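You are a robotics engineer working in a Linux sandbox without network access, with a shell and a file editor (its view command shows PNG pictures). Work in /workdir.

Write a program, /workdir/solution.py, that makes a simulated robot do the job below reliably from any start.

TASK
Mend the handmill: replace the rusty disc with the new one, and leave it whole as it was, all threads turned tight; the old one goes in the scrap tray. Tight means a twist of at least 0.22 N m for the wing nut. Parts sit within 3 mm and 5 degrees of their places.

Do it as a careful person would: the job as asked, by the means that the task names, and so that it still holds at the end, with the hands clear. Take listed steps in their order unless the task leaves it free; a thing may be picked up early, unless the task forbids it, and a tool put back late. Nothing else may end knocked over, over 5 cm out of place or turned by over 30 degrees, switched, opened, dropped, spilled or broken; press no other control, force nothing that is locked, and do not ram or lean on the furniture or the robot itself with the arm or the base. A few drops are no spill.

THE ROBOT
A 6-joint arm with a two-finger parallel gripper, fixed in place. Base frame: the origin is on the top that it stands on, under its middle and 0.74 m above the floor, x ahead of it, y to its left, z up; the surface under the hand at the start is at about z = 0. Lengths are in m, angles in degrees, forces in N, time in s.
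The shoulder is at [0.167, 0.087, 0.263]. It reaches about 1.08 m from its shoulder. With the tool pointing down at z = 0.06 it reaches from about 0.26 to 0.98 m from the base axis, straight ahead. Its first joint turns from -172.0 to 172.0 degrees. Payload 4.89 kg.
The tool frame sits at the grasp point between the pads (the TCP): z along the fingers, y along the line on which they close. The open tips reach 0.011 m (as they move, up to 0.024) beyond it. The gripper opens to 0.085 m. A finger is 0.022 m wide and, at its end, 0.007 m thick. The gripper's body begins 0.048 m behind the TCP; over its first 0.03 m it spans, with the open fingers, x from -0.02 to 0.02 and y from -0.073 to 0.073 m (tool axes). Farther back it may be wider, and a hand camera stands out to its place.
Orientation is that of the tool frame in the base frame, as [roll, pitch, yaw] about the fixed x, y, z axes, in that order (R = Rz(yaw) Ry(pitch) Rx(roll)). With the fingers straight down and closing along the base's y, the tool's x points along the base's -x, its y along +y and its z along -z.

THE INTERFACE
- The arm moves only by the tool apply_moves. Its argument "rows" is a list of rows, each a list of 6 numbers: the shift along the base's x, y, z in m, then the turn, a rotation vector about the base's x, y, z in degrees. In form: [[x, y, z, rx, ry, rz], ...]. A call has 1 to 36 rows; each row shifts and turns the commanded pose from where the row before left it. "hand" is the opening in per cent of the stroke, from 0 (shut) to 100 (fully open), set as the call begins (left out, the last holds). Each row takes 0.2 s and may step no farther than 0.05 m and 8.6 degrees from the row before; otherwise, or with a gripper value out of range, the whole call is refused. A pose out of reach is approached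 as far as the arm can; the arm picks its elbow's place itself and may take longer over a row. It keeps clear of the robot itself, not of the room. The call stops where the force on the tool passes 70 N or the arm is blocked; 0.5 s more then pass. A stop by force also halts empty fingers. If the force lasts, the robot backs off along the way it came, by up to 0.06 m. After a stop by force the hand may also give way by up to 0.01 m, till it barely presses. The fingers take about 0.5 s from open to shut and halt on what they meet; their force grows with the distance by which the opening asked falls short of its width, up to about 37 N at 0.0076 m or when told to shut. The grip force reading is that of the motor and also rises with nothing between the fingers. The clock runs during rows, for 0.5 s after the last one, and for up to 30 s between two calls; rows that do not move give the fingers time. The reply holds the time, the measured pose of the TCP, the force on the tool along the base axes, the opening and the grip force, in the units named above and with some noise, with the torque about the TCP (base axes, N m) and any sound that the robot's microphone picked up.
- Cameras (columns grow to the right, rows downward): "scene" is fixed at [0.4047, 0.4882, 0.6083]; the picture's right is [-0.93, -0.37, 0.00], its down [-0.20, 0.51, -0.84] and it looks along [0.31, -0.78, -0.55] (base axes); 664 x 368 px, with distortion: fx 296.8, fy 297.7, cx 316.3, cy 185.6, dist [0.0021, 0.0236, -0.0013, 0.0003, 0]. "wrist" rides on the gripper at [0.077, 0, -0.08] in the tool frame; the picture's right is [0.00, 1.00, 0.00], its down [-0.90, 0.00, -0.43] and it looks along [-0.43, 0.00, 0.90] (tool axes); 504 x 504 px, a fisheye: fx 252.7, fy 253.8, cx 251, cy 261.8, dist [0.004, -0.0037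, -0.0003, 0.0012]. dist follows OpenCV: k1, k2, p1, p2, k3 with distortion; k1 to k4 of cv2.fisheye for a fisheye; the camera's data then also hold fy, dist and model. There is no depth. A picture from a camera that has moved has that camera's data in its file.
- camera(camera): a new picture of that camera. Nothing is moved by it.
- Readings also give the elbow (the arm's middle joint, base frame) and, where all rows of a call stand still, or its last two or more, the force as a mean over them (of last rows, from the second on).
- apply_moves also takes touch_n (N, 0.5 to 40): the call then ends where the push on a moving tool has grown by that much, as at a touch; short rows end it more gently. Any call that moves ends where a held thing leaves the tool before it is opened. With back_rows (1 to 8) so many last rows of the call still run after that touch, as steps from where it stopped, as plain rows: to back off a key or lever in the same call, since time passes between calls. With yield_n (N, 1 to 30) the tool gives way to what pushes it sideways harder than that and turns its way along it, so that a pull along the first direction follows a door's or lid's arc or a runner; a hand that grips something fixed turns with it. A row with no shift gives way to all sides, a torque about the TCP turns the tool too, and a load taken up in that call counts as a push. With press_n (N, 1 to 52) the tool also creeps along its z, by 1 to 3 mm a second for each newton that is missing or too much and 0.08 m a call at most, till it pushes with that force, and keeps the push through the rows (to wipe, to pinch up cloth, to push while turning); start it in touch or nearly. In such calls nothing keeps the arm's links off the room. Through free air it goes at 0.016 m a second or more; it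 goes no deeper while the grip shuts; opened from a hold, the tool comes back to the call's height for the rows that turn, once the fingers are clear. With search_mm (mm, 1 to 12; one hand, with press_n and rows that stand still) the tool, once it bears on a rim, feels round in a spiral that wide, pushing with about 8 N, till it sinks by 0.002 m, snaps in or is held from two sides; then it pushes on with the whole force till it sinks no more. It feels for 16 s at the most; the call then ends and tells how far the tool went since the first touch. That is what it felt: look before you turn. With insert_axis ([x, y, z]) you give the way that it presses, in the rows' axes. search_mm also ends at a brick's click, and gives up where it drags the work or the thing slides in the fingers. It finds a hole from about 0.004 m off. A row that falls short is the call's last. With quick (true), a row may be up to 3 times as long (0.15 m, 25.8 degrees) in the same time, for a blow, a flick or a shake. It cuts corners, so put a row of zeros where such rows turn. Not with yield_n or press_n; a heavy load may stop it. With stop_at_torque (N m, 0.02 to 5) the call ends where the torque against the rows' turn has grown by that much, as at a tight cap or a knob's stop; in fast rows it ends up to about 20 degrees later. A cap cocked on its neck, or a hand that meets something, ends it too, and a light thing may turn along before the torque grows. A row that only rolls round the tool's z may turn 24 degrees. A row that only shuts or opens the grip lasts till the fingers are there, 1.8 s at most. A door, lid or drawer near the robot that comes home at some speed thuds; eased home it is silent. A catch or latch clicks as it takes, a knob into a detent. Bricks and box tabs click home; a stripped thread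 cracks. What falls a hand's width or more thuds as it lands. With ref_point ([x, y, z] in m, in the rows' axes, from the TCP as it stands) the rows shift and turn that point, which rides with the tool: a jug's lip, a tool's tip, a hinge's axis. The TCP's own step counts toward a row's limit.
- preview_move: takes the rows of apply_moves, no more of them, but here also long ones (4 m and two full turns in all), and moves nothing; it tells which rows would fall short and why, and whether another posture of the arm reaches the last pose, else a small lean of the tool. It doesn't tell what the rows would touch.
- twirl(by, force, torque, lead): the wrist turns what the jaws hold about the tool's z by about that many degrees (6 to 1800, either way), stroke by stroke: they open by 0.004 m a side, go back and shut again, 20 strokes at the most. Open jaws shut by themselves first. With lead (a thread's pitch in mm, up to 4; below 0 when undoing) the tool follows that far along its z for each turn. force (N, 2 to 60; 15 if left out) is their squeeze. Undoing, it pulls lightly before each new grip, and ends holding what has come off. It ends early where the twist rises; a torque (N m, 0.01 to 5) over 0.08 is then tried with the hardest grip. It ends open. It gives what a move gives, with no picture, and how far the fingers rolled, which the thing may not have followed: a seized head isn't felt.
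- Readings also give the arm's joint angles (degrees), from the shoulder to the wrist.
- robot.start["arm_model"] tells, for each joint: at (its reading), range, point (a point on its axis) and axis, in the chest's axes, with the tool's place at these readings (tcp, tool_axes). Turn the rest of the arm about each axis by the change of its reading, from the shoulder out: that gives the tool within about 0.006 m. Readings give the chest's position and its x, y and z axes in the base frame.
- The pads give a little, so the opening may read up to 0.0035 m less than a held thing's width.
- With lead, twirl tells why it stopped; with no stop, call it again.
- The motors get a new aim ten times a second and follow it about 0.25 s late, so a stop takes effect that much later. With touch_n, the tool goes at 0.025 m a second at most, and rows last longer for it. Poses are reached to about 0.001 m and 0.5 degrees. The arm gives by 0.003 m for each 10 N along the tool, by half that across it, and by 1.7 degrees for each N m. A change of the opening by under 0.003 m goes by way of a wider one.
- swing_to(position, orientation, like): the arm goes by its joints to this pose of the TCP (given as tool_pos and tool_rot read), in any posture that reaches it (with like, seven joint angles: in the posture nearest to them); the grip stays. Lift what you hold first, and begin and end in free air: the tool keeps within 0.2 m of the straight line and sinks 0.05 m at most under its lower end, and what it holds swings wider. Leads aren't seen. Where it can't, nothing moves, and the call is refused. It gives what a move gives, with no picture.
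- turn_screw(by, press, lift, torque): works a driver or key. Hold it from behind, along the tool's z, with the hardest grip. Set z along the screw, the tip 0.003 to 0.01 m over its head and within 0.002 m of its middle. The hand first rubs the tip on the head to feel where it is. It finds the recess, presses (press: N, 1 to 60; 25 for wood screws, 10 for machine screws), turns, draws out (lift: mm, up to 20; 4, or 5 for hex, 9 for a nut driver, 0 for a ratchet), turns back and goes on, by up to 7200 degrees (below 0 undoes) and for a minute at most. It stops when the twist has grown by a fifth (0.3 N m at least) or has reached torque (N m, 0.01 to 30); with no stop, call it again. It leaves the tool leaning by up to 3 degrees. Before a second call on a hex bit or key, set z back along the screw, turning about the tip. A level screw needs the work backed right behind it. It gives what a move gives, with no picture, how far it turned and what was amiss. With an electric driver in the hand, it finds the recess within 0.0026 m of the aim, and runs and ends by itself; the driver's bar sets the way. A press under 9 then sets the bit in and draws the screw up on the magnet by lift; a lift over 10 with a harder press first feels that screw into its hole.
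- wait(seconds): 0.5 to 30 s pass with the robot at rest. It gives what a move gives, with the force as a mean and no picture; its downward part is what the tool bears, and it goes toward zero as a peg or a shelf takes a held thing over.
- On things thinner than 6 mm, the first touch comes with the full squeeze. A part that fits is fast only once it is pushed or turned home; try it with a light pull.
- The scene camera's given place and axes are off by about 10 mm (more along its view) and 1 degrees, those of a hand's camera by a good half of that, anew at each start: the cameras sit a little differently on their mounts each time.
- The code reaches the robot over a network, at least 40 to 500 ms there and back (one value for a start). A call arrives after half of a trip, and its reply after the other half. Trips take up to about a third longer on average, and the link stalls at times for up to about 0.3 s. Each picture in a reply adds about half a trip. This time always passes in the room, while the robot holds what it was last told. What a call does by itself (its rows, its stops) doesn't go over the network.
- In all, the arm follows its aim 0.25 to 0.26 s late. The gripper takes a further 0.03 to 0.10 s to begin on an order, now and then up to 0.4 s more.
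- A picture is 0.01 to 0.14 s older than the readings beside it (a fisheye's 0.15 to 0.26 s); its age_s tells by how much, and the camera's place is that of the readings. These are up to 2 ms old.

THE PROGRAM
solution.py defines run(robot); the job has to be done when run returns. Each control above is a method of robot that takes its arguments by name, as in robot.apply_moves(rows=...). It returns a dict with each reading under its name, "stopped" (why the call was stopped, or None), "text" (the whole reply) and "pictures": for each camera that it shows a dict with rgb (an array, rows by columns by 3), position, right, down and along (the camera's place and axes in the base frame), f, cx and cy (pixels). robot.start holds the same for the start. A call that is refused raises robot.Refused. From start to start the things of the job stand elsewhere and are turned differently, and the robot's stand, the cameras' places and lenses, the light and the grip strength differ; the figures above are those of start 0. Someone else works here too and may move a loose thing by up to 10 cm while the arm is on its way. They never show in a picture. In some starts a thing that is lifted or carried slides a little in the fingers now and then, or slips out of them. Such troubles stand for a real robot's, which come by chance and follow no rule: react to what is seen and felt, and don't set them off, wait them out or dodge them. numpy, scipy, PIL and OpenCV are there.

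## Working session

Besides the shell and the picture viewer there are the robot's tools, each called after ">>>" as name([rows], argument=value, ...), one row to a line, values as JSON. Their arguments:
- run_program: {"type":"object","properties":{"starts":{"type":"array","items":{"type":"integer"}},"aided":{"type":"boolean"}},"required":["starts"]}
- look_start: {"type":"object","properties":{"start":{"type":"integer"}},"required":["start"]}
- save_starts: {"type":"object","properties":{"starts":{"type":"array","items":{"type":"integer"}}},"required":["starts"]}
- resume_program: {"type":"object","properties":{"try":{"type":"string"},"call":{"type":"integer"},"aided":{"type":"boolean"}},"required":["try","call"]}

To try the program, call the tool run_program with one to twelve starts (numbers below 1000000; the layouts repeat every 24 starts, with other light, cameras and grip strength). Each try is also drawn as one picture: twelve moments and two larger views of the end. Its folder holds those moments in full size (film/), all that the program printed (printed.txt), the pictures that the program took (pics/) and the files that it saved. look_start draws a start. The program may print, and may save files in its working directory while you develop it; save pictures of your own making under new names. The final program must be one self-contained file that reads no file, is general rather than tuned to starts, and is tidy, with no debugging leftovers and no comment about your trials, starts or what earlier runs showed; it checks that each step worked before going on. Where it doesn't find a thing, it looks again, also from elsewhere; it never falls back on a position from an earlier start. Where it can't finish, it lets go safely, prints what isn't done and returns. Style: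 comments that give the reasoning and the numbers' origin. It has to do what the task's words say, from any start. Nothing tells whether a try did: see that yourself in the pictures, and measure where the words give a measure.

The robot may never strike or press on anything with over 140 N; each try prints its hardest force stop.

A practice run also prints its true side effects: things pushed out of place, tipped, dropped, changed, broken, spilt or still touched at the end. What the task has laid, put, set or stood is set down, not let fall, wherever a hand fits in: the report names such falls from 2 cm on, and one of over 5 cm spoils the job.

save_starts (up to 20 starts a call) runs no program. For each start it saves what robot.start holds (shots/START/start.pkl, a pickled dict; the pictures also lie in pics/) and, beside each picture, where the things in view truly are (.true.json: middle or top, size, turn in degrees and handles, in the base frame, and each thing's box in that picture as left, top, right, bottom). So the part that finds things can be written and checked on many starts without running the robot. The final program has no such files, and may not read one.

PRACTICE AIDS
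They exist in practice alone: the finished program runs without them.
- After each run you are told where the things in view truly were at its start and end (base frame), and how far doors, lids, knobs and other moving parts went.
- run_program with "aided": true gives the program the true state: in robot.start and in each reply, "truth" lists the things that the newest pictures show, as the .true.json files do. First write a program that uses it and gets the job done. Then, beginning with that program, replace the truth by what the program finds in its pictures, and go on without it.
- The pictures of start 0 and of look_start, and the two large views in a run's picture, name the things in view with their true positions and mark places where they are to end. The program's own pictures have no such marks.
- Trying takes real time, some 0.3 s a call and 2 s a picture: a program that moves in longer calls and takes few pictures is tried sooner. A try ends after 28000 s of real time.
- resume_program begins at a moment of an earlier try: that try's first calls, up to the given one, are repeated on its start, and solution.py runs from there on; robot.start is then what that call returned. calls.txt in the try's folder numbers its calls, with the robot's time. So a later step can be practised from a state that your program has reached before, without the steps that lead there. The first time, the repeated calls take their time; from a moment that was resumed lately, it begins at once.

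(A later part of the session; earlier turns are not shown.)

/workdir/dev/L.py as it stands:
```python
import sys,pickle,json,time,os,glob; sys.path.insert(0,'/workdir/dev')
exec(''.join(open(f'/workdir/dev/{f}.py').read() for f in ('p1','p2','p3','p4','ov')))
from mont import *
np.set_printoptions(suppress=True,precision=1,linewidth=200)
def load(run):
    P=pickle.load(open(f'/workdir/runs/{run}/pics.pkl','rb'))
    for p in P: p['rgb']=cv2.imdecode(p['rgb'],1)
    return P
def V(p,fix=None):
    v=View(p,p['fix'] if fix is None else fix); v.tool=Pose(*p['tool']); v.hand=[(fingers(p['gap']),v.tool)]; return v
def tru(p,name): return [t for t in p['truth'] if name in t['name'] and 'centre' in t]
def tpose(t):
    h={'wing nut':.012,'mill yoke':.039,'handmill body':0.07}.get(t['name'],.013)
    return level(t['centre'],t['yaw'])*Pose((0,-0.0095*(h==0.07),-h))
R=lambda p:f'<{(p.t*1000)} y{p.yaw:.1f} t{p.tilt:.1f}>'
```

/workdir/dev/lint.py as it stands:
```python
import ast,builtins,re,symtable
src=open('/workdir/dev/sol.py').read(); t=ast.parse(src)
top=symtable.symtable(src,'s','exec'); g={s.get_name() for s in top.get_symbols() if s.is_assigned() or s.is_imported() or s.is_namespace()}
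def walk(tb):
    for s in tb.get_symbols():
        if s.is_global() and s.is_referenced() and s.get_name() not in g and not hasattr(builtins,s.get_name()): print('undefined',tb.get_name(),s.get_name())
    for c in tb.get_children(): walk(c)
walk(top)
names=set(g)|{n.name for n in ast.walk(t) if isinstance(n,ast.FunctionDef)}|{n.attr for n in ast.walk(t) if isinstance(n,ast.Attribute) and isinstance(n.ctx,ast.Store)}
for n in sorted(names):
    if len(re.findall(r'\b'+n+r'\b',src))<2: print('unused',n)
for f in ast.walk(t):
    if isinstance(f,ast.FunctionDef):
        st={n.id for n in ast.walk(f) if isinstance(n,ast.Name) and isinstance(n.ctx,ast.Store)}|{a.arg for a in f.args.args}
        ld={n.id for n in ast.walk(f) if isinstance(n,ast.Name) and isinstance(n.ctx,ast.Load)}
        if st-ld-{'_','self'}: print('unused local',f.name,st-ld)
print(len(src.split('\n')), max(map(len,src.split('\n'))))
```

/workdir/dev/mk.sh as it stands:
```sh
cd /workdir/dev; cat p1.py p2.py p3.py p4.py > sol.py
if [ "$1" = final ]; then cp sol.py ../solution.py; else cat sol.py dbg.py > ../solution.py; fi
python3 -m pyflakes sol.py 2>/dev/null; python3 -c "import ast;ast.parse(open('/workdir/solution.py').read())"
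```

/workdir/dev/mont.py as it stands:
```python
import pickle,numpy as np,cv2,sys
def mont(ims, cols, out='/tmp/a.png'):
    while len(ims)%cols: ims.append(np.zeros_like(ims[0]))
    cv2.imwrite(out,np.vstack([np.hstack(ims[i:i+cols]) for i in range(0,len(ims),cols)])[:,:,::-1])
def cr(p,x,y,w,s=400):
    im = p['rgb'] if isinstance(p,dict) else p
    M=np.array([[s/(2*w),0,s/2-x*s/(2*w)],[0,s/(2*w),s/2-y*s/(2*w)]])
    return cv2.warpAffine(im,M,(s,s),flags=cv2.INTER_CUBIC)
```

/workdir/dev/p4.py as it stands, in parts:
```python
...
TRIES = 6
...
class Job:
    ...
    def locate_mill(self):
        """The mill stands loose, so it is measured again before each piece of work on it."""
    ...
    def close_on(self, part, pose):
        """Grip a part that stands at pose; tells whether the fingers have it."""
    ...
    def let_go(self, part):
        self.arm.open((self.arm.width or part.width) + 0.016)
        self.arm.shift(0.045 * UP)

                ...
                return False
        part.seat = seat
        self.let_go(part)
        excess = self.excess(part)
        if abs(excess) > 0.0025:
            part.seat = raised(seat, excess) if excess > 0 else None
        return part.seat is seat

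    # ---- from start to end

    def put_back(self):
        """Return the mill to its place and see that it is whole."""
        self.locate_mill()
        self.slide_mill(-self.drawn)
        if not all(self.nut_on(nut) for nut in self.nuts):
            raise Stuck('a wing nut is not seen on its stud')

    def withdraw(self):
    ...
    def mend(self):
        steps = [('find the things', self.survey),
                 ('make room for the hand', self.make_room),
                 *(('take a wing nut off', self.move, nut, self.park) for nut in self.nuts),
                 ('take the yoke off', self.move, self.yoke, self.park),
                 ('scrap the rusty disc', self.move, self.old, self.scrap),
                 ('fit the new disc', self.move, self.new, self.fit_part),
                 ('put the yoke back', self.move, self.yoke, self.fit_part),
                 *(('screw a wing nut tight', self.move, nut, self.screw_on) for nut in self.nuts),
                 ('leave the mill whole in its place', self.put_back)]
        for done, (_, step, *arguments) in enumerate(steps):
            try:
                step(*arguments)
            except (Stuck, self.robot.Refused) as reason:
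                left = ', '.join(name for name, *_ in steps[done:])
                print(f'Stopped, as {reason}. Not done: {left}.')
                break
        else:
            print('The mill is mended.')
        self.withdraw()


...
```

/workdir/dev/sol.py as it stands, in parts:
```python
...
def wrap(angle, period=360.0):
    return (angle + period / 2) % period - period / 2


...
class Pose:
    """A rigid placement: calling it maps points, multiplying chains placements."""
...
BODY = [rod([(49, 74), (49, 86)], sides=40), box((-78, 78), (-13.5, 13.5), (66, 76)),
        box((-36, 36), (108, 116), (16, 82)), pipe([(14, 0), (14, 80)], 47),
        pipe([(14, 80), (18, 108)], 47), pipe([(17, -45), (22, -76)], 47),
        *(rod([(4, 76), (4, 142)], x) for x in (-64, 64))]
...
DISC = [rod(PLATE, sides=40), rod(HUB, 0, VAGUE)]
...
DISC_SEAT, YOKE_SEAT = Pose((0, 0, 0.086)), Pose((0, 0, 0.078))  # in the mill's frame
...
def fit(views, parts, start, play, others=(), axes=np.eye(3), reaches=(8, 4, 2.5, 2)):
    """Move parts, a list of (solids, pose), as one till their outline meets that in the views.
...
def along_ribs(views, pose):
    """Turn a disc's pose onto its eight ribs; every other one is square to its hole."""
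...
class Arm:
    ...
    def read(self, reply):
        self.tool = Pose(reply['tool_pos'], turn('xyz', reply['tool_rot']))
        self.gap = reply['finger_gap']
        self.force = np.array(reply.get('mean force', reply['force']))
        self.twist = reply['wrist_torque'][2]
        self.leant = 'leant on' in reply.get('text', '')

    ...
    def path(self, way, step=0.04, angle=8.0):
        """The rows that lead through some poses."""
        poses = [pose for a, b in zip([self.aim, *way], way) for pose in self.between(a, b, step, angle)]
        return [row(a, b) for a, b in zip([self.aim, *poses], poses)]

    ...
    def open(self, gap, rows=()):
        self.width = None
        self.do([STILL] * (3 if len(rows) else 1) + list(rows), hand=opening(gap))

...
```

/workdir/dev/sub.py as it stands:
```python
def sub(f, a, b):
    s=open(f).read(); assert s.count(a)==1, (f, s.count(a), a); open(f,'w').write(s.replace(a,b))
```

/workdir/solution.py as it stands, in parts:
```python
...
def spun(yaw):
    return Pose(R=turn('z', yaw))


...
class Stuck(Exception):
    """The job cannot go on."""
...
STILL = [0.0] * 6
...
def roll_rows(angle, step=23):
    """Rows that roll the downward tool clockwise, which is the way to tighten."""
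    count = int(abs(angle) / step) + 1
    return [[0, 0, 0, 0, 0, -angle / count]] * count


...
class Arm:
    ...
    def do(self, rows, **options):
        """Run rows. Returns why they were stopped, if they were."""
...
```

>>> run_program(starts=[3000,3002,3004,3006,3008,3010,3012,3014,3018,3020,3022])

```text
start 3000: the program ran to its end; ended at 1020 s after 550 calls; force stops 0; side effects: none; picture: runs/039_start3000/film.png
truly, at the start (base frame, m): handmill body middle [0.326, -0.073, 0.07], turned -172.0 degrees; new disc middle [0.732, 0.078, 0.023], turned 100.0 degrees; mill yoke middle [0.325, -0.064, 0.117], turned -172.0 degrees; wing nut middle [0.388, -0.054, 0.14], turned -172.0 degrees; wing nut middle [0.261, -0.073, 0.14], turned -172.0 degrees; rusty disc middle [0.325, -0.064, 0.099], turned -172.0 degrees; scrap tray top [0.109, -0.283, 0.004], turned -164.0 degrees; mill parts board middle [0.669, 0.076, 0.005], turned -113.0 degrees
truly, at the end (base frame, m): handmill body middle [0.327, -0.074, 0.07], turned -170.0 degrees; new disc middle [0.326, -0.065, 0.099], turned 99.0 degrees; mill yoke middle [0.325, -0.064, 0.117], turned -170.0 degrees; wing nut middle [0.389, -0.053, 0.14], turned -167.0 degrees; wing nut middle [0.262, -0.075, 0.14], turned -5.0 degrees; rusty disc middle [0.112, -0.282, 0.017], turned 30.0 degrees; scrap tray top [0.109, -0.283, 0.004], turned -164.0 degrees; mill parts board middle [0.669, 0.076, 0.005], turned -113.0 degrees
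A wing nut is turned tight with 0.68 N m.
A wing nut is turned tight with 0.53 N m.
The mill is mended.

start 3002: the program ran to its end; ended at 834 s after 429 calls; force stops 0; side effects: none; picture: runs/039_start3002/film.png
truly, at the start (base frame, m): handmill body middle [0.166, 0.496, 0.07], turned 45.0 degrees; new disc middle [0.043, 0.36, 0.013], turned 9.0 degrees; mill yoke middle [0.173, 0.489, 0.117], turned 45.0 degrees; wing nut middle [0.127, 0.444, 0.14], turned 45.0 degrees; wing nut middle [0.218, 0.534, 0.14], turned 45.0 degrees; rusty disc middle [0.173, 0.489, 0.099], turned 45.0 degrees; scrap tray top [0.335, 0.69, 0.004], turned 18.0 degrees
truly, at the end (base frame, m): handmill body middle [0.166, 0.495, 0.07], turned 44.0 degrees; new disc middle [0.172, 0.488, 0.099], turned 44.0 degrees; mill yoke middle [0.172, 0.488, 0.117], turned 44.0 degrees; wing nut middle [0.127, 0.443, 0.14], turned 100.0 degrees; wing nut middle [0.218, 0.533, 0.14], turned -80.0 degrees; rusty disc middle [0.334, 0.691, 0.017], turned 60.0 degrees; scrap tray top [0.335, 0.69, 0.004], turned 18.0 degrees; scrap tray middle [0.335, 0.69, 0.014], turned 18.0 degrees; mill leaflet middle [0.122, 0.927, 0.133], turned 38.0 degrees
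A wing nut is turned tight with 0.69 N m.
A wing nut is turned tight with 0.61 N m.
The mill is mended.

start 3004: the program ran to its end; ended at 788 s after 464 calls; force stops 0; side effects: none; picture: runs/039_start3004/film.png
truly, at the start (base frame, m): handmill body middle [0.406, 0.01, 0.07], turned -43.0 degrees; new disc middle [0.322, 0.319, 0.023], turned 118.0 degrees; mill yoke middle [0.399, 0.003, 0.117], turned -43.0 degrees; wing nut middle [0.352, 0.046, 0.14], turned -43.0 degrees; wing nut middle [0.445, -0.041, 0.14], turned -43.0 degrees; rusty disc middle [0.399, 0.003, 0.099], turned -43.0 degrees; scrap tray top [0.571, -0.211, 0.004], turned -17.0 degrees; mill parts board middle [0.239, 0.266, 0.005], turned -48.0 degrees
truly, at the end (base frame, m): handmill body middle [0.404, 0.011, 0.07], turned -43.0 degrees; new disc middle [0.397, 0.003, 0.099], turned 47.0 degrees; mill yoke middle [0.397, 0.003, 0.117], turned -43.0 degrees; wing nut middle [0.351, 0.047, 0.14], turned 19.0 degrees; wing nut middle [0.444, -0.04, 0.14], turned -164.0 degrees; rusty disc middle [0.572, -0.216, 0.017], turned -59.0 degrees; scrap tray top [0.571, -0.211, 0.004], turned -17.0 degrees; scrap tray middle [0.571, -0.211, 0.014], turned -17.0 degrees; mill leaflet middle [0.823, -0.091, 0.133], turned -43.0 degrees
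A wing nut is turned tight with 0.52 N m.
A wing nut is turned tight with 0.55 N m.
The mill is mended.

start 3006: the program ran to its end; ended at 1022 s after 562 calls; force stops 0; side effects: none; picture: runs/039_start3006/film.png
truly, at the start (base frame, m): handmill body middle [0.307, 0.162, 0.07], turned -127.0 degrees; new disc middle [0.37, 0.434, 0.023], turned 79.0 degrees; mill yoke middle [0.299, 0.168, 0.117], turned -127.0 degrees; wing nut middle [0.338, 0.219, 0.14], turned -127.0 degrees; wing nut middle [0.261, 0.116, 0.14], turned -127.0 degrees; rusty disc middle [0.299, 0.168, 0.099], turned -127.0 degrees; scrap tray top [0.283, -0.161, 0.004], turned -99.0 degrees; mill parts board middle [0.229, 0.496, 0.005], turned -97.0 degrees
truly, at the end (base frame, m): handmill body middle [0.308, 0.164, 0.07], turned -126.0 degrees; new disc middle [0.3, 0.17, 0.099], turned 54.0 degrees; mill yoke middle [0.299, 0.169, 0.117], turned -126.0 degrees; wing nut middle [0.338, 0.221, 0.14], turned -123.0 degrees; wing nut middle [0.262, 0.118, 0.14], turned 42.0 degrees; rusty disc middle [0.3, -0.164, 0.017], turned 90.0 degrees; scrap tray top [0.283, -0.161, 0.004], turned -99.0 degrees; mill parts board middle [0.229, 0.496, 0.005], turned -97.0 degrees
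A wing nut is turned tight with 0.65 N m.
A wing nut is turned tight with 0.59 N m.
The mill is mended.

start 3008: the program ran to its end; ended at 820 s after 444 calls; force stops 0; side effects: none; picture: runs/039_start3008/film.png
truly, at the start (base frame, m): handmill body middle [0.36, -0.213, 0.07], turned 142.0 degrees; new disc middle [0.772, -0.344, 0.023], turned -100.0 degrees; mill yoke middle [0.366, -0.205, 0.117], turned 142.0 degrees; wing nut middle [0.416, -0.244, 0.14], turned 142.0 degrees; wing nut middle [0.315, -0.165, 0.14], turned 142.0 degrees; rusty disc middle [0.366, -0.205, 0.099], turned 142.0 degrees; scrap tray top [0.072, -0.278, 0.004], turned -170.0 degrees; mill leaflet middle [0.06, -0.55, 0.133], turned 174.0 degrees; scrap tray middle [0.072, -0.278, 0.014], turned -170.0 degrees
truly, at the end (base frame, m): handmill body middle [0.359, -0.212, 0.07], turned 142.0 degrees; new disc middle [0.366, -0.204, 0.099], turned -128.0 degrees; mill yoke middle [0.364, -0.204, 0.117], turned 142.0 degrees; wing nut middle [0.416, -0.244, 0.14], turned 169.0 degrees; wing nut middle [0.315, -0.165, 0.14], turned -16.0 degrees; rusty disc middle [0.101, -0.288, 0.017], turned -30.0 degrees; scrap tray top [0.072, -0.278, 0.004], turned -170.0 degrees; scrap tray middle [0.072, -0.278, 0.014], turned -170.0 degrees
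A wing nut is turned tight with 0.63 N m.
A wing nut is turned tight with 0.65 N m.
The mill is mended.

start 3010: the program ran to its end; ended at 742 s after 434 calls; force stops 0; side effects: none; picture: runs/039_start3010/film.png
truly, at the start (base frame, m): handmill body middle [0.371, -0.293, 0.07], turned -158.0 degrees; new disc middle [0.67, -0.317, 0.023], turned 24.0 degrees; mill yoke middle [0.368, -0.283, 0.117], turned -158.0 degrees; wing nut middle [0.427, -0.26, 0.14], turned -158.0 degrees; wing nut middle [0.308, -0.307, 0.14], turned -158.0 degrees; rusty disc middle [0.368, -0.283, 0.099], turned -158.0 degrees; scrap tray top [0.117, -0.284, 0.004], turned -165.0 degrees
truly, at the end (base frame, m): handmill body middle [0.371, -0.291, 0.07], turned -158.0 degrees; new disc middle [0.367, -0.283, 0.099], turned 22.0 degrees; mill yoke middle [0.368, -0.282, 0.117], turned -158.0 degrees; wing nut middle [0.427, -0.259, 0.14], turned -14.0 degrees; wing nut middle [0.308, -0.306, 0.14], turned 152.0 degrees; rusty disc middle [0.117, -0.284, 0.017], turned 150.0 degrees; scrap tray top [0.117, -0.284, 0.004], turned -165.0 degrees; scrap tray middle [0.117, -0.284, 0.014], turned -165.0 degrees; mill leaflet middle [0.089, -0.579, 0.133], turned 180.0 degrees
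A wing nut is turned tight with 0.61 N m.
A wing nut is turned tight with 0.62 N m.
The mill is mended.

start 3012: the program ran to its end; ended at 812 s after 480 calls; force stops 0; side effects: none; picture: runs/039_start3012/film.png
truly, at the start (base frame, m): handmill body middle [0.492, -0.132, 0.07], turned -74.0 degrees; new disc middle [0.438, 0.155, 0.023], turned -139.0 degrees; mill yoke middle [0.483, -0.135, 0.117], turned -74.0 degrees; wing nut middle [0.465, -0.074, 0.14], turned -74.0 degrees; wing nut middle [0.501, -0.196, 0.14], turned -74.0 degrees; rusty disc middle [0.483, -0.135, 0.099], turned -74.0 degrees; scrap tray top [0.715, -0.304, 0.004], turned -35.0 degrees
truly, at the end (base frame, m): handmill body middle [0.491, -0.132, 0.07], turned -74.0 degrees; new disc middle [0.482, -0.135, 0.099], turned -167.0 degrees; mill yoke middle [0.481, -0.135, 0.117], turned -74.0 degrees; wing nut middle [0.464, -0.073, 0.14], turned 0.0 degrees; wing nut middle [0.5, -0.196, 0.14], turned -179.0 degrees; rusty disc middle [0.716, -0.304, 0.017], turned -90.0 degrees; scrap tray top [0.715, -0.304, 0.004], turned -35.0 degrees; scrap tray middle [0.715, -0.304, 0.014], turned -35.0 degrees
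The new disc has slipped and is fetched again.
The new disc has slipped and is fetched again.
A wing nut is turned tight with 0.53 N m.
A wing nut is turned tight with 0.68 N m.
The mill is mended.

start 3014: the program ran to its end; ended at 808 s after 434 calls; force stops 0; side effects: none; picture: runs/039_start3014/film.png
truly, at the start (base frame, m): handmill body middle [0.268, -0.346, 0.07], turned -70.0 degrees; new disc middle [0.427, -0.024, 0.023], turned 69.0 degrees; mill yoke middle [0.258, -0.349, 0.117], turned -70.0 degrees; wing nut middle [0.236, -0.289, 0.14], turned -70.0 degrees; wing nut middle [0.28, -0.41, 0.14], turned -70.0 degrees; rusty disc middle [0.258, -0.349, 0.099], turned -70.0 degrees; scrap tray top [0.212, -0.625, 0.004], turned -73.0 degrees; mill leaflet middle [0.564, -0.628, 0.133], turned -94.0 degrees; scrap tray middle [0.212, -0.625, 0.014], turned -73.0 degrees
truly, at the end (base frame, m): handmill body middle [0.268, -0.346, 0.07], turned -70.0 degrees; new disc middle [0.258, -0.349, 0.099], turned 16.0 degrees; mill yoke middle [0.259, -0.35, 0.117], turned -70.0 degrees; wing nut middle [0.236, -0.289, 0.14], turned -44.0 degrees; wing nut middle [0.28, -0.409, 0.14], turned 140.0 degrees; rusty disc middle [0.211, -0.624, 0.017], turned -60.0 degrees; scrap tray top [0.212, -0.625, 0.004], turned -73.0 degrees; scrap tray middle [0.212, -0.625, 0.014], turned -73.0 degrees; mill leaflet middle [0.564, -0.628, 0.133], turned -94.0 degrees
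A wing nut is turned tight with 0.71 N m.
A wing nut is turned tight with 0.66 N m.
The mill is mended.

start 3018: the program ran to its end; ended at 711 s after 426 calls; force stops 0; side effects: none; picture: runs/039_start3018/film.png
truly, at the start (base frame, m): handmill body middle [0.425, -0.317, 0.07], turned 180.0 degrees; new disc middle [0.669, -0.339, 0.023], turned 36.0 degrees; mill yoke middle [0.425, -0.307, 0.117], turned 180.0 degrees; wing nut middle [0.489, -0.307, 0.14], turned 180.0 degrees; wing nut middle [0.361, -0.307, 0.14], turned 180.0 degrees; rusty disc middle [0.425, -0.307, 0.099], turned 180.0 degrees; scrap tray top [0.147, -0.286, 0.004], turned -145.0 degrees; mill parts board middle [0.758, -0.278, 0.005], turned -159.0 degrees
truly, at the end (base frame, m): handmill body middle [0.425, -0.316, 0.07], turned 180.0 degrees; new disc middle [0.425, -0.306, 0.099], turned 0.0 degrees; mill yoke middle [0.424, -0.306, 0.117], turned 180.0 degrees; wing nut middle [0.489, -0.307, 0.14], turned 170.0 degrees; wing nut middle [0.361, -0.306, 0.14], turned -25.0 degrees; rusty disc middle [0.15, -0.29, 0.017], turned 90.0 degrees; scrap tray top [0.147, -0.286, 0.004], turned -145.0 degrees; scrap tray middle [0.147, -0.286, 0.014], turned -145.0 degrees; mill leaflet middle [0.048, -0.555, 0.133], turned 172.0 degrees
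A wing nut is turned tight with 0.61 N m.
A wing nut is turned tight with 0.70 N m.
The mill is mended.

start 3020: the program ran to its end; ended at 714 s after 429 calls; force stops 0; side effects: none; picture: runs/039_start3020/film.png
truly, at the start (base frame, m): handmill body middle [0.391, -0.192, 0.07], turned -177.0 degrees; new disc middle [0.612, -0.199, 0.023], turned 10.0 degrees; mill yoke middle [0.39, -0.182, 0.117], turned -177.0 degrees; wing nut middle [0.454, -0.179, 0.14], turned -177.0 degrees; wing nut middle [0.326, -0.185, 0.14], turned -177.0 degrees; rusty disc middle [0.39, -0.182, 0.099], turned -177.0 degrees; scrap tray top [0.16, -0.302, 0.004], turned -162.0 degrees; mill leaflet middle [0.13, -0.532, 0.133], turned -175.0 degrees; scrap tray middle [0.16, -0.302, 0.014], turned -162.0 degrees
truly, at the end (base frame, m): handmill body middle [0.39, -0.191, 0.07], turned -178.0 degrees; new disc middle [0.39, -0.181, 0.099], turned 3.0 degrees; mill yoke middle [0.39, -0.181, 0.117], turned -178.0 degrees; wing nut middle [0.454, -0.178, 0.14], turned 179.0 degrees; wing nut middle [0.326, -0.183, 0.14], turned -27.0 degrees; rusty disc middle [0.159, -0.303, 0.017], turned 90.0 degrees; scrap tray top [0.16, -0.302, 0.004], turned -162.0 degrees; scrap tray middle [0.16, -0.302, 0.014], turned -162.0 degrees; mill leaflet middle [0.13, -0.532, 0.133], turned -175.0 degrees
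A wing nut is turned tight with 0.63 N m.
A wing nut is turned tight with 0.52 N m.
The mill is mended.

start 3022: the program ran to its end; ended at 767 s after 436 calls; force stops 0; side effects: none; picture: runs/039_start3022/film.png
truly, at the start (base frame, m): handmill body middle [0.327, -0.312, 0.07], turned 165.0 degrees; new disc middle [0.672, -0.25, 0.023], turned -137.0 degrees; mill yoke middle [0.329, -0.302, 0.117], turned 165.0 degrees; wing nut middle [0.391, -0.319, 0.14], turned 165.0 degrees; wing nut middle [0.267, -0.286, 0.14], turned 165.0 degrees; rusty disc middle [0.329, -0.302, 0.099], turned 165.0 degrees; scrap tray top [0.084, -0.289, 0.004], turned 171.0 degrees; mill parts board middle [0.662, -0.212, 0.005], turned -175.0 degrees
truly, at the end (base frame, m): handmill body middle [0.326, -0.311, 0.07], turned 165.0 degrees; new disc middle [0.328, -0.301, 0.099], turned 165.0 degrees; mill yoke middle [0.329, -0.302, 0.117], turned 165.0 degrees; wing nut middle [0.39, -0.318, 0.14], turned 159.0 degrees; wing nut middle [0.267, -0.284, 0.14], turned -36.0 degrees; rusty disc middle [0.11, -0.296, 0.017], turned 90.0 degrees; scrap tray top [0.084, -0.289, 0.004], turned 171.0 degrees; scrap tray middle [0.084, -0.289, 0.014], turned 171.0 degrees; mill leaflet middle [0.082, -0.574, 0.133], turned 178.0 degrees
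A wing nut is turned tight with 0.65 N m.
A wing nut is turned tight with 0.63 N m.
The mill is mended.
```

```bash
cd /workdir; for s in 035_start1009 036_start1025; do echo == $s; awk '/move: rusty/{f=1} f&&/move: new disc/{print;exit} f' runs/$s/log.txt | grep -vE "look_at|make_out|  fit " | cut -c1-185; done; echo; grep -hE "locate: new disc|sits_well: new disc" runs/02[4]_*/log.txt runs/03[56]_*/log.txt | sed -E 's/^[0-9]+s ([a-z_]+):.* yaw (-?[0-9.]+) .*/\1 \2/' | awk '{a[$1]=a[$1]" "$2} END{for(k in a)print k,a[k]}'
```

```text
== 035_start1009
433s move: rusty disc 
439s locate_mill: <435.4 -71.6 0.0 y-76.1 t0.0> err [-0.3 -0.3 -0. ] -0.1
444s locate: new disc <297.4 171.8 10.3 y9.2 t0.0> err [0.4 0.8 0.3] yaw 0.2 truetilt 0
  #277 448s take.close_on.travel n6 dz-59.2 rz-16 hand=58.8 -> [300.5 172.5  74.8] j-45.4 F[ 0.1 -0.6 -0.7] T[-0.01, 0.0, 0.02] g50.4/0 
  #278 450s take.close_on.feel_down n7 dz-30.0 rz0 touch=5 -> [298.1 172.9  44.9] j-45.3 F[ 0.   0.4 -0.8] T[0.0, 0.0, -0.01] g50.4/0 
  #279 451s take.close_on.grip n3 dz0.0 rz0 hand=23.5 -> [298.1 173.   44.6] j-45.3 F[-0.2  0.   1.6] T[0.02, 0.09, -0.01] g32.1/23 
451s close_on: new disc True
  #280 453s take n4 dz30.0 rz0  -> [297.9 173.4  75. ] j-45.2 F[ 0.6 -0.7 -4. ] T[-0.02, 0.01, 0.0] g32.1/23 
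453s take: new disc True
  #283 460s fit_part.travel n32 dz77.8 rz-40  -> [435.3 -69.6 152.5] j-44.9 F[-0.2  0.7 -2.9] T[0.01, 0.0, 0.02] g31.5/23 
460s sits_well: new disc True held <1.4 0.0 38.3 y-135.0 t180.0> share 0.97 held:err [-0.   0.   0.2] yaw 4.9 truetilt 0
  #286 462s fit_part.sink n1 dz-4.1 rz0  -> [436.9 -70.4 149.2] j-44.9 F[-0.4  0.3 -3.9] T[0.02, -0.02, 0.0] g31.5/23 
  #287 464s fit_part.sink.feel_down n11 dz-30.0 rz0 touch=4 -> [437.  -71.  137.3] j-45.0 F[-0.8 -0.2 -3.4] T[0.04, 0.0, 0.0] g31.5/22 stopped in row 6: TOUCH
464s sink:  0.013026754030259616
  #288 466s fit_part.sink n7 dz11.0 rz-45  -> [437.8 -72.1 148.5] j-0.5 F[-0.3  0.4 -2.8] T[-0.01, 0.02, -0.01] g31.5/22 
  #289 468s fit_part.sink.feel_down n11 dz-30.0 rz0 touch=4 -> [437.  -72.4 136. ] j-0.2 F[ 0.2 -1.5 -3.5] T[0.0, 0.01, -0.03] g31.5/23 stopped in row 7: TOUCH
468s sink:  0.01172675403025962
  #290 469s fit_part.sink n1 dz12.3 rz0  -> [437.8 -72.3 147.7] j-0.1 F[ 1.1  0.3 -4.2] T[-0.04, 0.01, 0.01] g31.5/23 
  #291 471s fit_part.sink.feel_down n11 dz-30.0 rz0 touch=4 -> [436.8 -72.6 128.7] j-0.3 F[-0.4  0.7 -2.9] T[0.0, -0.02, 0.03] g31.5/23 stopped in row 9: TOUCH
  #292 476s fit_part.sink n3 dz0.0 rz0 press=8 searc=3 -> [436.5 -72.2 124.4] j-0.6 F[-0.5 -0.9  3.2] T[-0.06, 0.05, 0.0] g31.5/22 the tool went since the first touch: [-0.0002, 0.0005,
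  #293 477s fit_part.sink.feel_down n6 dz-18.0 rz0 touch=4 -> [436.4 -72.2 124.3] j-0.6 F[ 1.1 -0.3 -3.1] T[-0.02, -0.01, 0.03] g31.5/23 stopped in row 2: TOUCH
477s sink:  2.675403025960421e-05
  #294 478s fit_part.let_go.open n1 dz0.0 rz0 hand=56.5 -> [436.4 -72.2 124.3] j-0.6 F[ 0.2 -0.1 -0.6] T[0.0, 0.01, -0.03] g48.3/0 
  #295 479s fit_part.let_go n3 dz45.0 rz0  -> [436.8 -71.5 169.8] j-0.5 F[ 0.1  0.  -0.6] T[0.01, 0.01, 0.0] g48.3/0 
  #297 480s fit_part.excess.travel n4 dz-13.4 rz-0 hand=18.8 -> [435.1 -70.3 155.2] j-0.7 F[-0.6  0.3 -0.1] T[0.0, -0.02, -0.01] g15.7/0 
  #298 483s fit_part.excess.feel_down n10 dz-28.0 rz0 touch=3 -> [434.  -70.4 136.3] j-0.8 F[-0.7  0.8  1. ] T[-0.04, 0.02, -0.02] g15.7/0 stopped in row 9: TOUCH
  #299 484s fit_part.excess n2 dz30.0 rz0  -> [434.3 -71.3 166.3] j-0.9 F[ 0.7 -0.8  0.3] T[-0.01, 0.01, -0.01] g15.7/0 
484s excess: new disc 0.0004430988705741157
484s fit_part: new disc True
484s move: new disc 
== 036_start1025
357s move: rusty disc 
362s locate_mill: <376.8 -285.4 0.0 y170.5 t0.0> err [-0.8  0.3 -0. ] -0.5
366s locate: new disc <664.1 -384.1 10.4 y-14.0 t0.0> err [ 0.1 -0.1  0.4] yaw -0.0 truetilt 0
  #233 369s take.close_on.travel n5 dz-59.1 rz-1 hand=58.8 -> [ 664.4 -385.1   73.3] j-119.3 F[-0.9 -0.1  0.1] T[-0.03, 0.0, -0.01] g50.2/0 
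  #234 371s take.close_on.feel_down n7 dz-30.0 rz0 touch=5 -> [ 664.2 -385.    43.6] j-119.3 F[0.  0.4 0.1] T[-0.01, 0.02, 0.01] g50.2/0 
  #235 373s take.close_on.grip n3 dz0.0 rz0 hand=23.5 -> [ 664.2 -385.    43.6] j-119.3 F[-0.3  0.1  0.3] T[-0.06, -0.11, 0.01] g32.1/32 
373s close_on: new disc True
  #236 374s take n4 dz30.0 rz0  -> [ 663.7 -384.5   72.9] j-119.3 F[ 0.2  0.2 -3.5] T[0.04, -0.01, 0.02] g32.1/32 
374s take: new disc True
  #239 380s fit_part.travel n28 dz77.1 rz5  -> [ 377.3 -286.5  150. ] j-140.6 F[-0.8  0.7 -3.8] T[0.0, 0.02, -0.01] g32.1/32 
380s sits_well: new disc True held <-1.0 0.0 38.2 y-90.0 t180.0> share 0.73 held:err [-0.5 -0.7 -0.2] yaw -2.8 truetilt 0
  #242 383s fit_part.sink n1 dz-2.7 rz-0  -> [ 376.9 -286.3  147.6] j-140.6 F[-0.3 -0.6 -3.3] T[0.01, 0.0, 0.02] g32.1/32 
  #243 385s fit_part.sink.feel_down n11 dz-30.0 rz0 touch=4 -> [ 376.9 -286.7  136.7] j-140.6 F[-0.3 -0.8 -2.8] T[-0.03, 0.01, 0.05] g32.1/32 stopped in row 6: TOUCH
385s sink:  0.012535215600665048
  #244 386s fit_part.sink n7 dz11.5 rz-45  -> [ 376.4 -285.9  147.8] j-96.0 F[ 0.3  0.5 -2.3] T[-0.04, 0.01, 0.0] g32.1/32 
  #245 389s fit_part.sink.feel_down n11 dz-30.0 rz0 touch=4 -> [ 376.2 -286.   124. ] j-96.2 F[ 0.2 -0.5 -3.9] T[-0.04, 0.0, 0.01] g32.1/32 stopped in row 11: TOUCH
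389s sink:  -0.00016478439933494127
  #246 390s fit_part.let_go.open n1 dz0.0 rz0 hand=56.5 -> [ 376.2 -286.1  124. ] j-96.2 F[-0.1  0.1 -0.2] T[0.0, 0.01, -0.01] g48.7/0 
  #247 392s fit_part.let_go n3 dz45.0 rz0  -> [ 375.6 -285.8  169.8] j-96.2 F[0.4 0.  0.3] T[0.05, 0.01, 0.0] g48.7/0 
  #249 393s fit_part.excess.travel n4 dz-13.1 rz0 hand=18.8 -> [ 377.1 -284.6  154.9] j-95.9 F[0.2 0.1 0. ] T[0.04, 0.03, 0.01] g15.6/0 
  #250 395s fit_part.excess.feel_down n10 dz-28.0 rz0 touch=3 -> [ 376.8 -285.7  136.2] j-96.0 F[ 0.3 -0.4  0.8] T[0.02, -0.01, 0.01] g15.6/0 stopped in row 9: TOUCH
  #251 396s fit_part.excess n2 dz30.0 rz0  -> [ 376.6 -285.1  166.2] j-96.0 F[-0.7  0.3 -0.2] T[-0.02, -0.01, -0.01] g15.6/0 
396s excess: new disc 0.00034309887057409894
396s fit_part: new disc True
396s move: new disc 

locate  0.3 -0.2 1.0 0.3 0.3 0.1 -0.8 -0.3 -0.8 0.5 -0.2 0.0 1.0 0.8 0.2 -0.4 -0.2 -0.2 0.5 1.1 0.1 0.9 0.2 0.0 -0.2 0.2 -0.5 -0.3 -0.6 -0.0 0.9 0.1 -0.7 0.4 0.3 -0.2
sits_well  2.0 -0.4 0.5 0.4 0.9 0.1 0.2 -0.9 -0.0 -0.6 -0.1 0.2 0.1 4.9 0.7 -0.1 -1.4 0.1 -0.1 -0.5 0.8 0.3 -0.4 -0.2 -0.1 -0.5 0.0 -0.3 -2.8 -0.3 0.6 -0.8 -0.1 0.6 -0.7
```

```bash
cd /workdir/dev; timeout 560 python3 - <<'E'
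exec(open('L.py').read())
out=[]
for d in sorted(glob.glob('/workdir/runs/03[56]_*')+glob.glob('/workdir/runs/024_*')):
    run=os.path.basename(d)
    if not os.path.exists(d+'/pics.pkl'): continue
    P=pickle.load(open(d+'/pics.pkl','rb'))
    ok=[p for p in P if 'locate_mill' in p['tag'] and p['truth'] and tru(p,'new disc') and tru(p,'body') and abs(tru(p,'new disc')[0]['centre'][2]-0.099)<0.002][:2]
    if len(ok)<2: continue
    for p in ok: p['rgb']=cv2.imdecode(p['rgb'],1)
    mill=tpose(tru(ok[0],'body')[0]); vs=[V(p) for p in ok]
    sh,mill=fit(vs,[(BODY,Pose()),(DISC,DISC_SEAT)],mill,(5,5,0,0,0,3))
    e=wrap(along_ribs(vs,mill*DISC_SEAT).yaw-mill.yaw)
    t=wrap(tru(ok[0],'new disc')[0]['yaw']-tru(ok[0],'body')[0]['yaw'],90)
    out.append(f'{run[-4:]}:{e:.1f}/{t:.0f}')
print(len(out),' '.join(out))
E
```

```text
35 t101:-2.0/-2 t102:0.5/0 t103:0.5/0 t104:0.0/0 t105:1.0/1 t106:0.5/-1 t107:0.0/1 t109:-0.5/1 rt12:-1.5/0 rt21:0.0/0 art6:1.0/0 art7:0.5/0 1008:0.0/0 1009:-5.0/-5 1010:-0.5/0 1011:0.0/0 1012:1.0/1 1013:-1.0/0 1015:0.0/0 1016:0.5/1 1017:0.0/0 1018:0.5/0 1019:1.5/1 1014:0.0/0 1020:-1.0/0 1021:1.0/0 1022:0.0/0 1023:1.5/1 1025:2.0/2 1026:-0.5/-1 1027:0.5/0 1028:0.5/1 1032:-0.5/0 1037:-1.0/0 1038:0.0/0
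```

```bash
cd /workdir/dev; python3 - <<'E'
from sub import sub
sub('p4.py','''    # ---- from start to end
''','''    def square_up(self):
        """The arbor leaves the disc some 5 degrees of play, so turn it till its ribs are in line."""
        for _ in range(TRIES):
            views = self.locate_mill()
            pose = along_ribs(views, self.mill * DISC_SEAT)
            error = wrap(pose.yaw - self.mill.yaw)
            if abs(error) < 2.5:  # half of what is allowed; the ribs show it to within 1.5
                return
            if self.close_on(self.new, pose):
                self.arm.width = None  # it stays on its seat
                self.arm.do(roll_rows(error, 2) + [STILL], stop_at_torque=0.2)
                self.let_go(self.new)
        if abs(error) > 4:
            raise Stuck('the new disc cannot be turned square')

    # ---- from start to end
''')
sub('p4.py','''                 ('put the yoke back',''','''                 ('turn it square', self.square_up),
                 ('put the yoke back',''')
E
sh mk.sh; python3 lint.py; cat >> ../solution.py <<'E'

_fp = Job.fit_part
def _fp2(job, part):
    if part is job.new and not _S.get('skewed'):
        _S['skewed'] = 4.5 * (1 if int(abs(job.mill.t[0]) * 1e4) % 2 else -1)
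        job.held = job.held * spun(_S['skewed'])
    return _fp(job, part)
Job.fit_part = _fp2
E
```

```text
unused __call__
unused __mul__
unused run
1422 109
```

>>> run_program(starts=[1056,1058,1062,1064,1067,1070], aided=true)

```text
start 1056: the program ran to its end; ended at 786 s after 486 calls; force stops 0; side effects: none; picture: runs/040_start1056/film.png
truly, at the start (base frame, m): handmill body middle [0.326, -0.073, 0.07], turned -172.0 degrees; new disc middle [0.732, 0.078, 0.023], turned 100.0 degrees; mill yoke middle [0.325, -0.064, 0.117], turned -172.0 degrees; wing nut middle [0.388, -0.054, 0.14], turned -172.0 degrees; wing nut middle [0.261, -0.073, 0.14], turned -172.0 degrees; rusty disc middle [0.325, -0.064, 0.099], turned -172.0 degrees; scrap tray top [0.109, -0.283, 0.004], turned -164.0 degrees; mill leaflet middle [0.314, -0.506, 0.133], turned -136.0 degrees
truly, at the end (base frame, m): handmill body middle [0.326, -0.073, 0.07], turned -171.0 degrees; new disc middle [0.325, -0.063, 0.099], turned 10.0 degrees; mill yoke middle [0.326, -0.063, 0.117], turned -171.0 degrees; wing nut middle [0.388, -0.053, 0.14], turned -171.0 degrees; wing nut middle [0.261, -0.073, 0.14], turned -13.0 degrees; rusty disc middle [0.115, -0.283, 0.017], turned 30.0 degrees; scrap tray top [0.109, -0.283, 0.004], turned -164.0 degrees; mill parts board middle [0.669, 0.076, 0.005], turned -113.0 degrees
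A wing nut is turned tight with 0.54 N m.
A wing nut is turned tight with 0.57 N m.
The mill is mended.
t 786.2 calls 486

start 1058: the program ran to its end; ended at 1007 s after 474 calls; force stops 0; side effects: none; picture: runs/040_start1058/film.png
truly, at the start (base frame, m): handmill body middle [0.166, 0.496, 0.07], turned 45.0 degrees; new disc middle [0.043, 0.36, 0.013], turned 9.0 degrees; mill yoke middle [0.173, 0.489, 0.117], turned 45.0 degrees; wing nut middle [0.127, 0.444, 0.14], turned 45.0 degrees; wing nut middle [0.218, 0.534, 0.14], turned 45.0 degrees; rusty disc middle [0.173, 0.489, 0.099], turned 45.0 degrees; scrap tray top [0.335, 0.69, 0.004], turned 18.0 degrees; mill parts board middle [-0.141, 0.286, 0.005], turned 45.0 degrees
truly, at the end (base frame, m): handmill body middle [0.165, 0.496, 0.07], turned 45.0 degrees; new disc middle [0.172, 0.49, 0.099], turned -44.0 degrees; mill yoke middle [0.172, 0.489, 0.117], turned 45.0 degrees; wing nut middle [0.127, 0.444, 0.14], turned 104.0 degrees; wing nut middle [0.218, 0.534, 0.14], turned -91.0 degrees; rusty disc middle [0.334, 0.689, 0.017], turned 61.0 degrees; scrap tray top [0.335, 0.69, 0.004], turned 18.0 degrees; scrap tray middle [0.335, 0.69, 0.014], turned 18.0 degrees; mill leaflet middle [0.122, 0.927, 0.133], turned 38.0 degrees
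A wing nut is turned tight with 0.58 N m.
A wing nut is turned tight with 0.58 N m.
The mill is mended.
t 1006.5 calls 474

start 1062: the program ran to its end; ended at 1023 s after 580 calls; force stops 0; side effects: none; picture: runs/040_start1062/film.png
truly, at the start (base frame, m): handmill body middle [0.307, 0.162, 0.07], turned -127.0 degrees; new disc middle [0.37, 0.434, 0.023], turned 79.0 degrees; mill yoke middle [0.299, 0.168, 0.117], turned -127.0 degrees; wing nut middle [0.338, 0.219, 0.14], turned -127.0 degrees; wing nut middle [0.261, 0.116, 0.14], turned -127.0 degrees; rusty disc middle [0.299, 0.168, 0.099], turned -127.0 degrees; scrap tray top [0.283, -0.161, 0.004], turned -99.0 degrees
truly, at the end (base frame, m): handmill body middle [0.307, 0.163, 0.07], turned -126.0 degrees; new disc middle [0.298, 0.169, 0.099], turned 54.0 degrees; mill yoke middle [0.299, 0.169, 0.117], turned -126.0 degrees; wing nut middle [0.336, 0.22, 0.14], turned -117.0 degrees; wing nut middle [0.261, 0.117, 0.14], turned 42.0 degrees; rusty disc middle [0.301, -0.166, 0.017], turned 116.0 degrees; scrap tray top [0.283, -0.161, 0.004], turned -99.0 degrees; mill parts board middle [0.229, 0.496, 0.005], turned -97.0 degrees
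A wing nut is turned tight with 0.53 N m.
A wing nut is turned tight with 0.56 N m.
The mill is mended.
t 1022.8 calls 580

start 1064: the program ran to its end; ended at 844 s after 466 calls; force stops 0; side effects: none; picture: runs/040_start1064/film.png
truly, at the start (base frame, m): handmill body middle [0.36, -0.213, 0.07], turned 142.0 degrees; new disc middle [0.772, -0.344, 0.023], turned -100.0 degrees; mill yoke middle [0.366, -0.205, 0.117], turned 142.0 degrees; wing nut middle [0.416, -0.244, 0.14], turned 142.0 degrees; wing nut middle [0.315, -0.165, 0.14], turned 142.0 degrees; rusty disc middle [0.366, -0.205, 0.099], turned 142.0 degrees; scrap tray top [0.072, -0.278, 0.004], turned -170.0 degrees
truly, at the end (base frame, m): handmill body middle [0.359, -0.212, 0.07], turned 142.0 degrees; new disc middle [0.365, -0.204, 0.099], turned -127.0 degrees; mill yoke middle [0.365, -0.204, 0.117], turned 142.0 degrees; wing nut middle [0.416, -0.244, 0.14], turned 169.0 degrees; wing nut middle [0.315, -0.165, 0.14], turned -19.0 degrees; rusty disc middle [0.101, -0.288, 0.017], turned 90.0 degrees; scrap tray top [0.072, -0.278, 0.004], turned -170.0 degrees; scrap tray middle [0.072, -0.278, 0.014], turned -170.0 degrees; mill leaflet middle [0.06, -0.55, 0.133], turned 174.0 degrees
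A wing nut is turned tight with 0.64 N m.
A wing nut is turned tight with 0.71 N m.
The mill is mended.
t 843.6 calls 466

start 1067: the program ran to its end; ended at 855 s after 438 calls; force stops 0; side effects: none; picture: runs/040_start1067/film.png
truly, at the start (base frame, m): handmill body middle [0.41, 0.21, 0.07], turned 27.0 degrees; new disc middle [0.072, 0.412, 0.023], turned -52.0 degrees; mill yoke middle [0.414, 0.201, 0.117], turned 27.0 degrees; wing nut middle [0.357, 0.173, 0.14], turned 27.0 degrees; wing nut middle [0.472, 0.23, 0.14], turned 27.0 degrees; rusty disc middle [0.414, 0.201, 0.099], turned 27.0 degrees; scrap tray top [0.674, 0.231, 0.004], turned 17.0 degrees
truly, at the end (base frame, m): handmill body middle [0.409, 0.21, 0.07], turned 26.0 degrees; new disc middle [0.413, 0.201, 0.099], turned -66.0 degrees; mill yoke middle [0.414, 0.201, 0.117], turned 26.0 degrees; wing nut middle [0.356, 0.173, 0.14], turned 45.0 degrees; wing nut middle [0.471, 0.229, 0.14], turned -138.0 degrees; rusty disc middle [0.675, 0.231, 0.017], turned 30.0 degrees; scrap tray top [0.674, 0.231, 0.004], turned 17.0 degrees; scrap tray middle [0.674, 0.231, 0.014], turned 17.0 degrees; mill leaflet middle [0.709, 0.516, 0.133], turned -10.0 degrees
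A wing nut is turned tight with 0.53 N m.
A wing nut is turned tight with 0.57 N m.
The mill is mended.
t 854.9 calls 438

start 1070: the program ran to its end; ended at 793 s after 444 calls; force stops 0; side effects: none; picture: runs/040_start1070/film.png
truly, at the start (base frame, m): handmill body middle [0.268, -0.346, 0.07], turned -70.0 degrees; new disc middle [0.427, -0.024, 0.023], turned 69.0 degrees; mill yoke middle [0.258, -0.349, 0.117], turned -70.0 degrees; wing nut middle [0.236, -0.289, 0.14], turned -70.0 degrees; wing nut middle [0.28, -0.41, 0.14], turned -70.0 degrees; rusty disc middle [0.258, -0.349, 0.099], turned -70.0 degrees; scrap tray top [0.212, -0.625, 0.004], turned -73.0 degrees; mill leaflet middle [0.564, -0.628, 0.133], turned -94.0 degrees; scrap tray middle [0.212, -0.625, 0.014], turned -73.0 degrees
truly, at the end (base frame, m): handmill body middle [0.268, -0.345, 0.07], turned -70.0 degrees; mill yoke middle [0.258, -0.348, 0.117], turned -70.0 degrees; wing nut middle [0.329, -0.583, 0.012], turned 3.0 degrees; rusty disc middle [0.211, -0.627, 0.017], turned -60.0 degrees; scrap tray top [0.212, -0.625, 0.004], turned -73.0 degrees; scrap tray middle [0.212, -0.625, 0.014], turned -73.0 degrees
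Stopped, as the wing nut cannot be found. Not done: screw a wing nut tight, screw a wing nut tight, leave the mill whole in its place.
t 792.9 calls 444
```

```bash
cd /workdir; for d in runs/040_*; do echo == $d; grep -E "square_up n|square_up:|square_up.close_on.grip|sits_well: new|fit_part: new" $d/log.txt | cut -c1-170; done
```

```text
== runs/040_start1056
395s sits_well: new disc True held <-0.4 0.0 33.5 y175.5 t180.0> share 0.99 held:err [0.2 0.1 0.6] yaw 4.6 truetilt 0
414s fit_part: new disc True
  #266 422s square_up.close_on.grip n3 dz0.0 rz0 hand=23.5 -> [353.  -71.4 119.1] j49.5 F[-2.6  0.1  1.1] T[-0.01, -0.13, 0.02] g31.9/37 
  #267 423s square_up n4 dz0.0 rz5 stop_=0.2 -> [353.4 -71.7 119. ] j44.4 F[-2.2  1.1  3.4] T[0.06, -0.1, 0.04] g31.9/37 
428s square_up:  
== runs/040_start1058
487s sits_well: new disc True held <-0.1 0.0 35.0 y-85.5 t180.0> share 0.96 held:err [ 0.1 -0.1 -1.3] yaw -3.9 truetilt 0
515s fit_part: new disc True
  #251 530s square_up.close_on.grip n3 dz0.0 rz0 hand=23.5 -> [171.6 488.5 120.3] j13.6 F[ 2.6 -2.3  0.9] T[-0.11, -0.16, 0.0] g32.2/42 
  #252 532s square_up n3 dz0.0 rz-4 stop_=0.2 -> [171.5 488.9 120.3] j16.9 F[ 1.4 -2.2  0.4] T[-0.01, 0.11, -0.01] g32.2/42 
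540s square_up:  
== runs/040_start1062
457s sits_well: new disc True held <-0.7 0.0 36.6 y-4.5 t180.0> share 0.86 held:err [ 0.5 -0.1 -0.2] yaw 4.1 truetilt 1
483s fit_part: new disc True
  #278 495s square_up.close_on.grip n3 dz0.0 rz0 hand=23.5 -> [309.4 175.7 120.6] j-127.2 F[-2.8 -4.1  1.1] T[-0.17, 0.13, 0.07] g32.0/32 
  #279 496s square_up n4 dz0.0 rz4 stop_=0.2 -> [309.4 176.2 120.6] j-131.6 F[-1.1 -3.6  1.1] T[-0.01, 0.06, -0.05] g32.0/32 
504s square_up:  
== runs/040_start1064
426s sits_well: new disc True held <-0.0 0.0 33.7 y-85.5 t180.0> share 0.84 held:err [0.4 0.1 0.6] yaw -4.7 truetilt 0
454s fit_part: new disc True
  #267 465s square_up.close_on.grip n3 dz0.0 rz0 hand=23.5 -> [ 365.4 -204.1  120.9] j-110.2 F[ 1.  -0.7  0.3] T[0.03, 0.04, 0.01] g31.7/30 
  #268 467s square_up n3 dz0.0 rz-3 stop_=0.2 -> [ 365.4 -204.   120.8] j-107.5 F[0.4 1.5 1.4] T[-0.07, -0.05, 0.12] g31.7/30 
474s square_up:  
== runs/040_start1067
431s sits_well: new disc True held <-0.6 0.0 34.3 y-4.5 t180.0> share 1.00 held:err [-0.4  0.3 -0.8] yaw 4.1 truetilt 0
461s fit_part: new disc True
465s square_up:  
== runs/040_start1070
436s sits_well: new disc True held <0.5 0.0 37.6 y-94.5 t180.0> share 0.91 held:err [ 0.3 -0.2  0.5] yaw 9.8 truetilt 0
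475s fit_part: new disc False
475s sits_well: new disc False held <-2.1 -0.1 36.9 y-94.5 t174.7> share 0.94 held:err [0.6 0.8 0.6] yaw 11.8 truetilt 6
520s sits_well: new disc True held <1.3 0.0 36.6 y-90.0 t180.0> share 0.84 held:err [-0.  -0.1 -0. ] yaw 5.2 truetilt 0
559s fit_part: new disc False
559s sits_well: new disc False held <3.4 0.2 36.6 y-90.0 t171.8> share 0.94 held:err [0.3 0.7 0.8] yaw 10.4 truetilt 8
602s sits_well: new disc True held <0.3 -0.0 34.0 y-90.0 t180.0> share 0.91 held:err [-0.6 -0.1  0.3] yaw 0.2 truetilt 0
621s fit_part: new disc True
625s square_up:  
```

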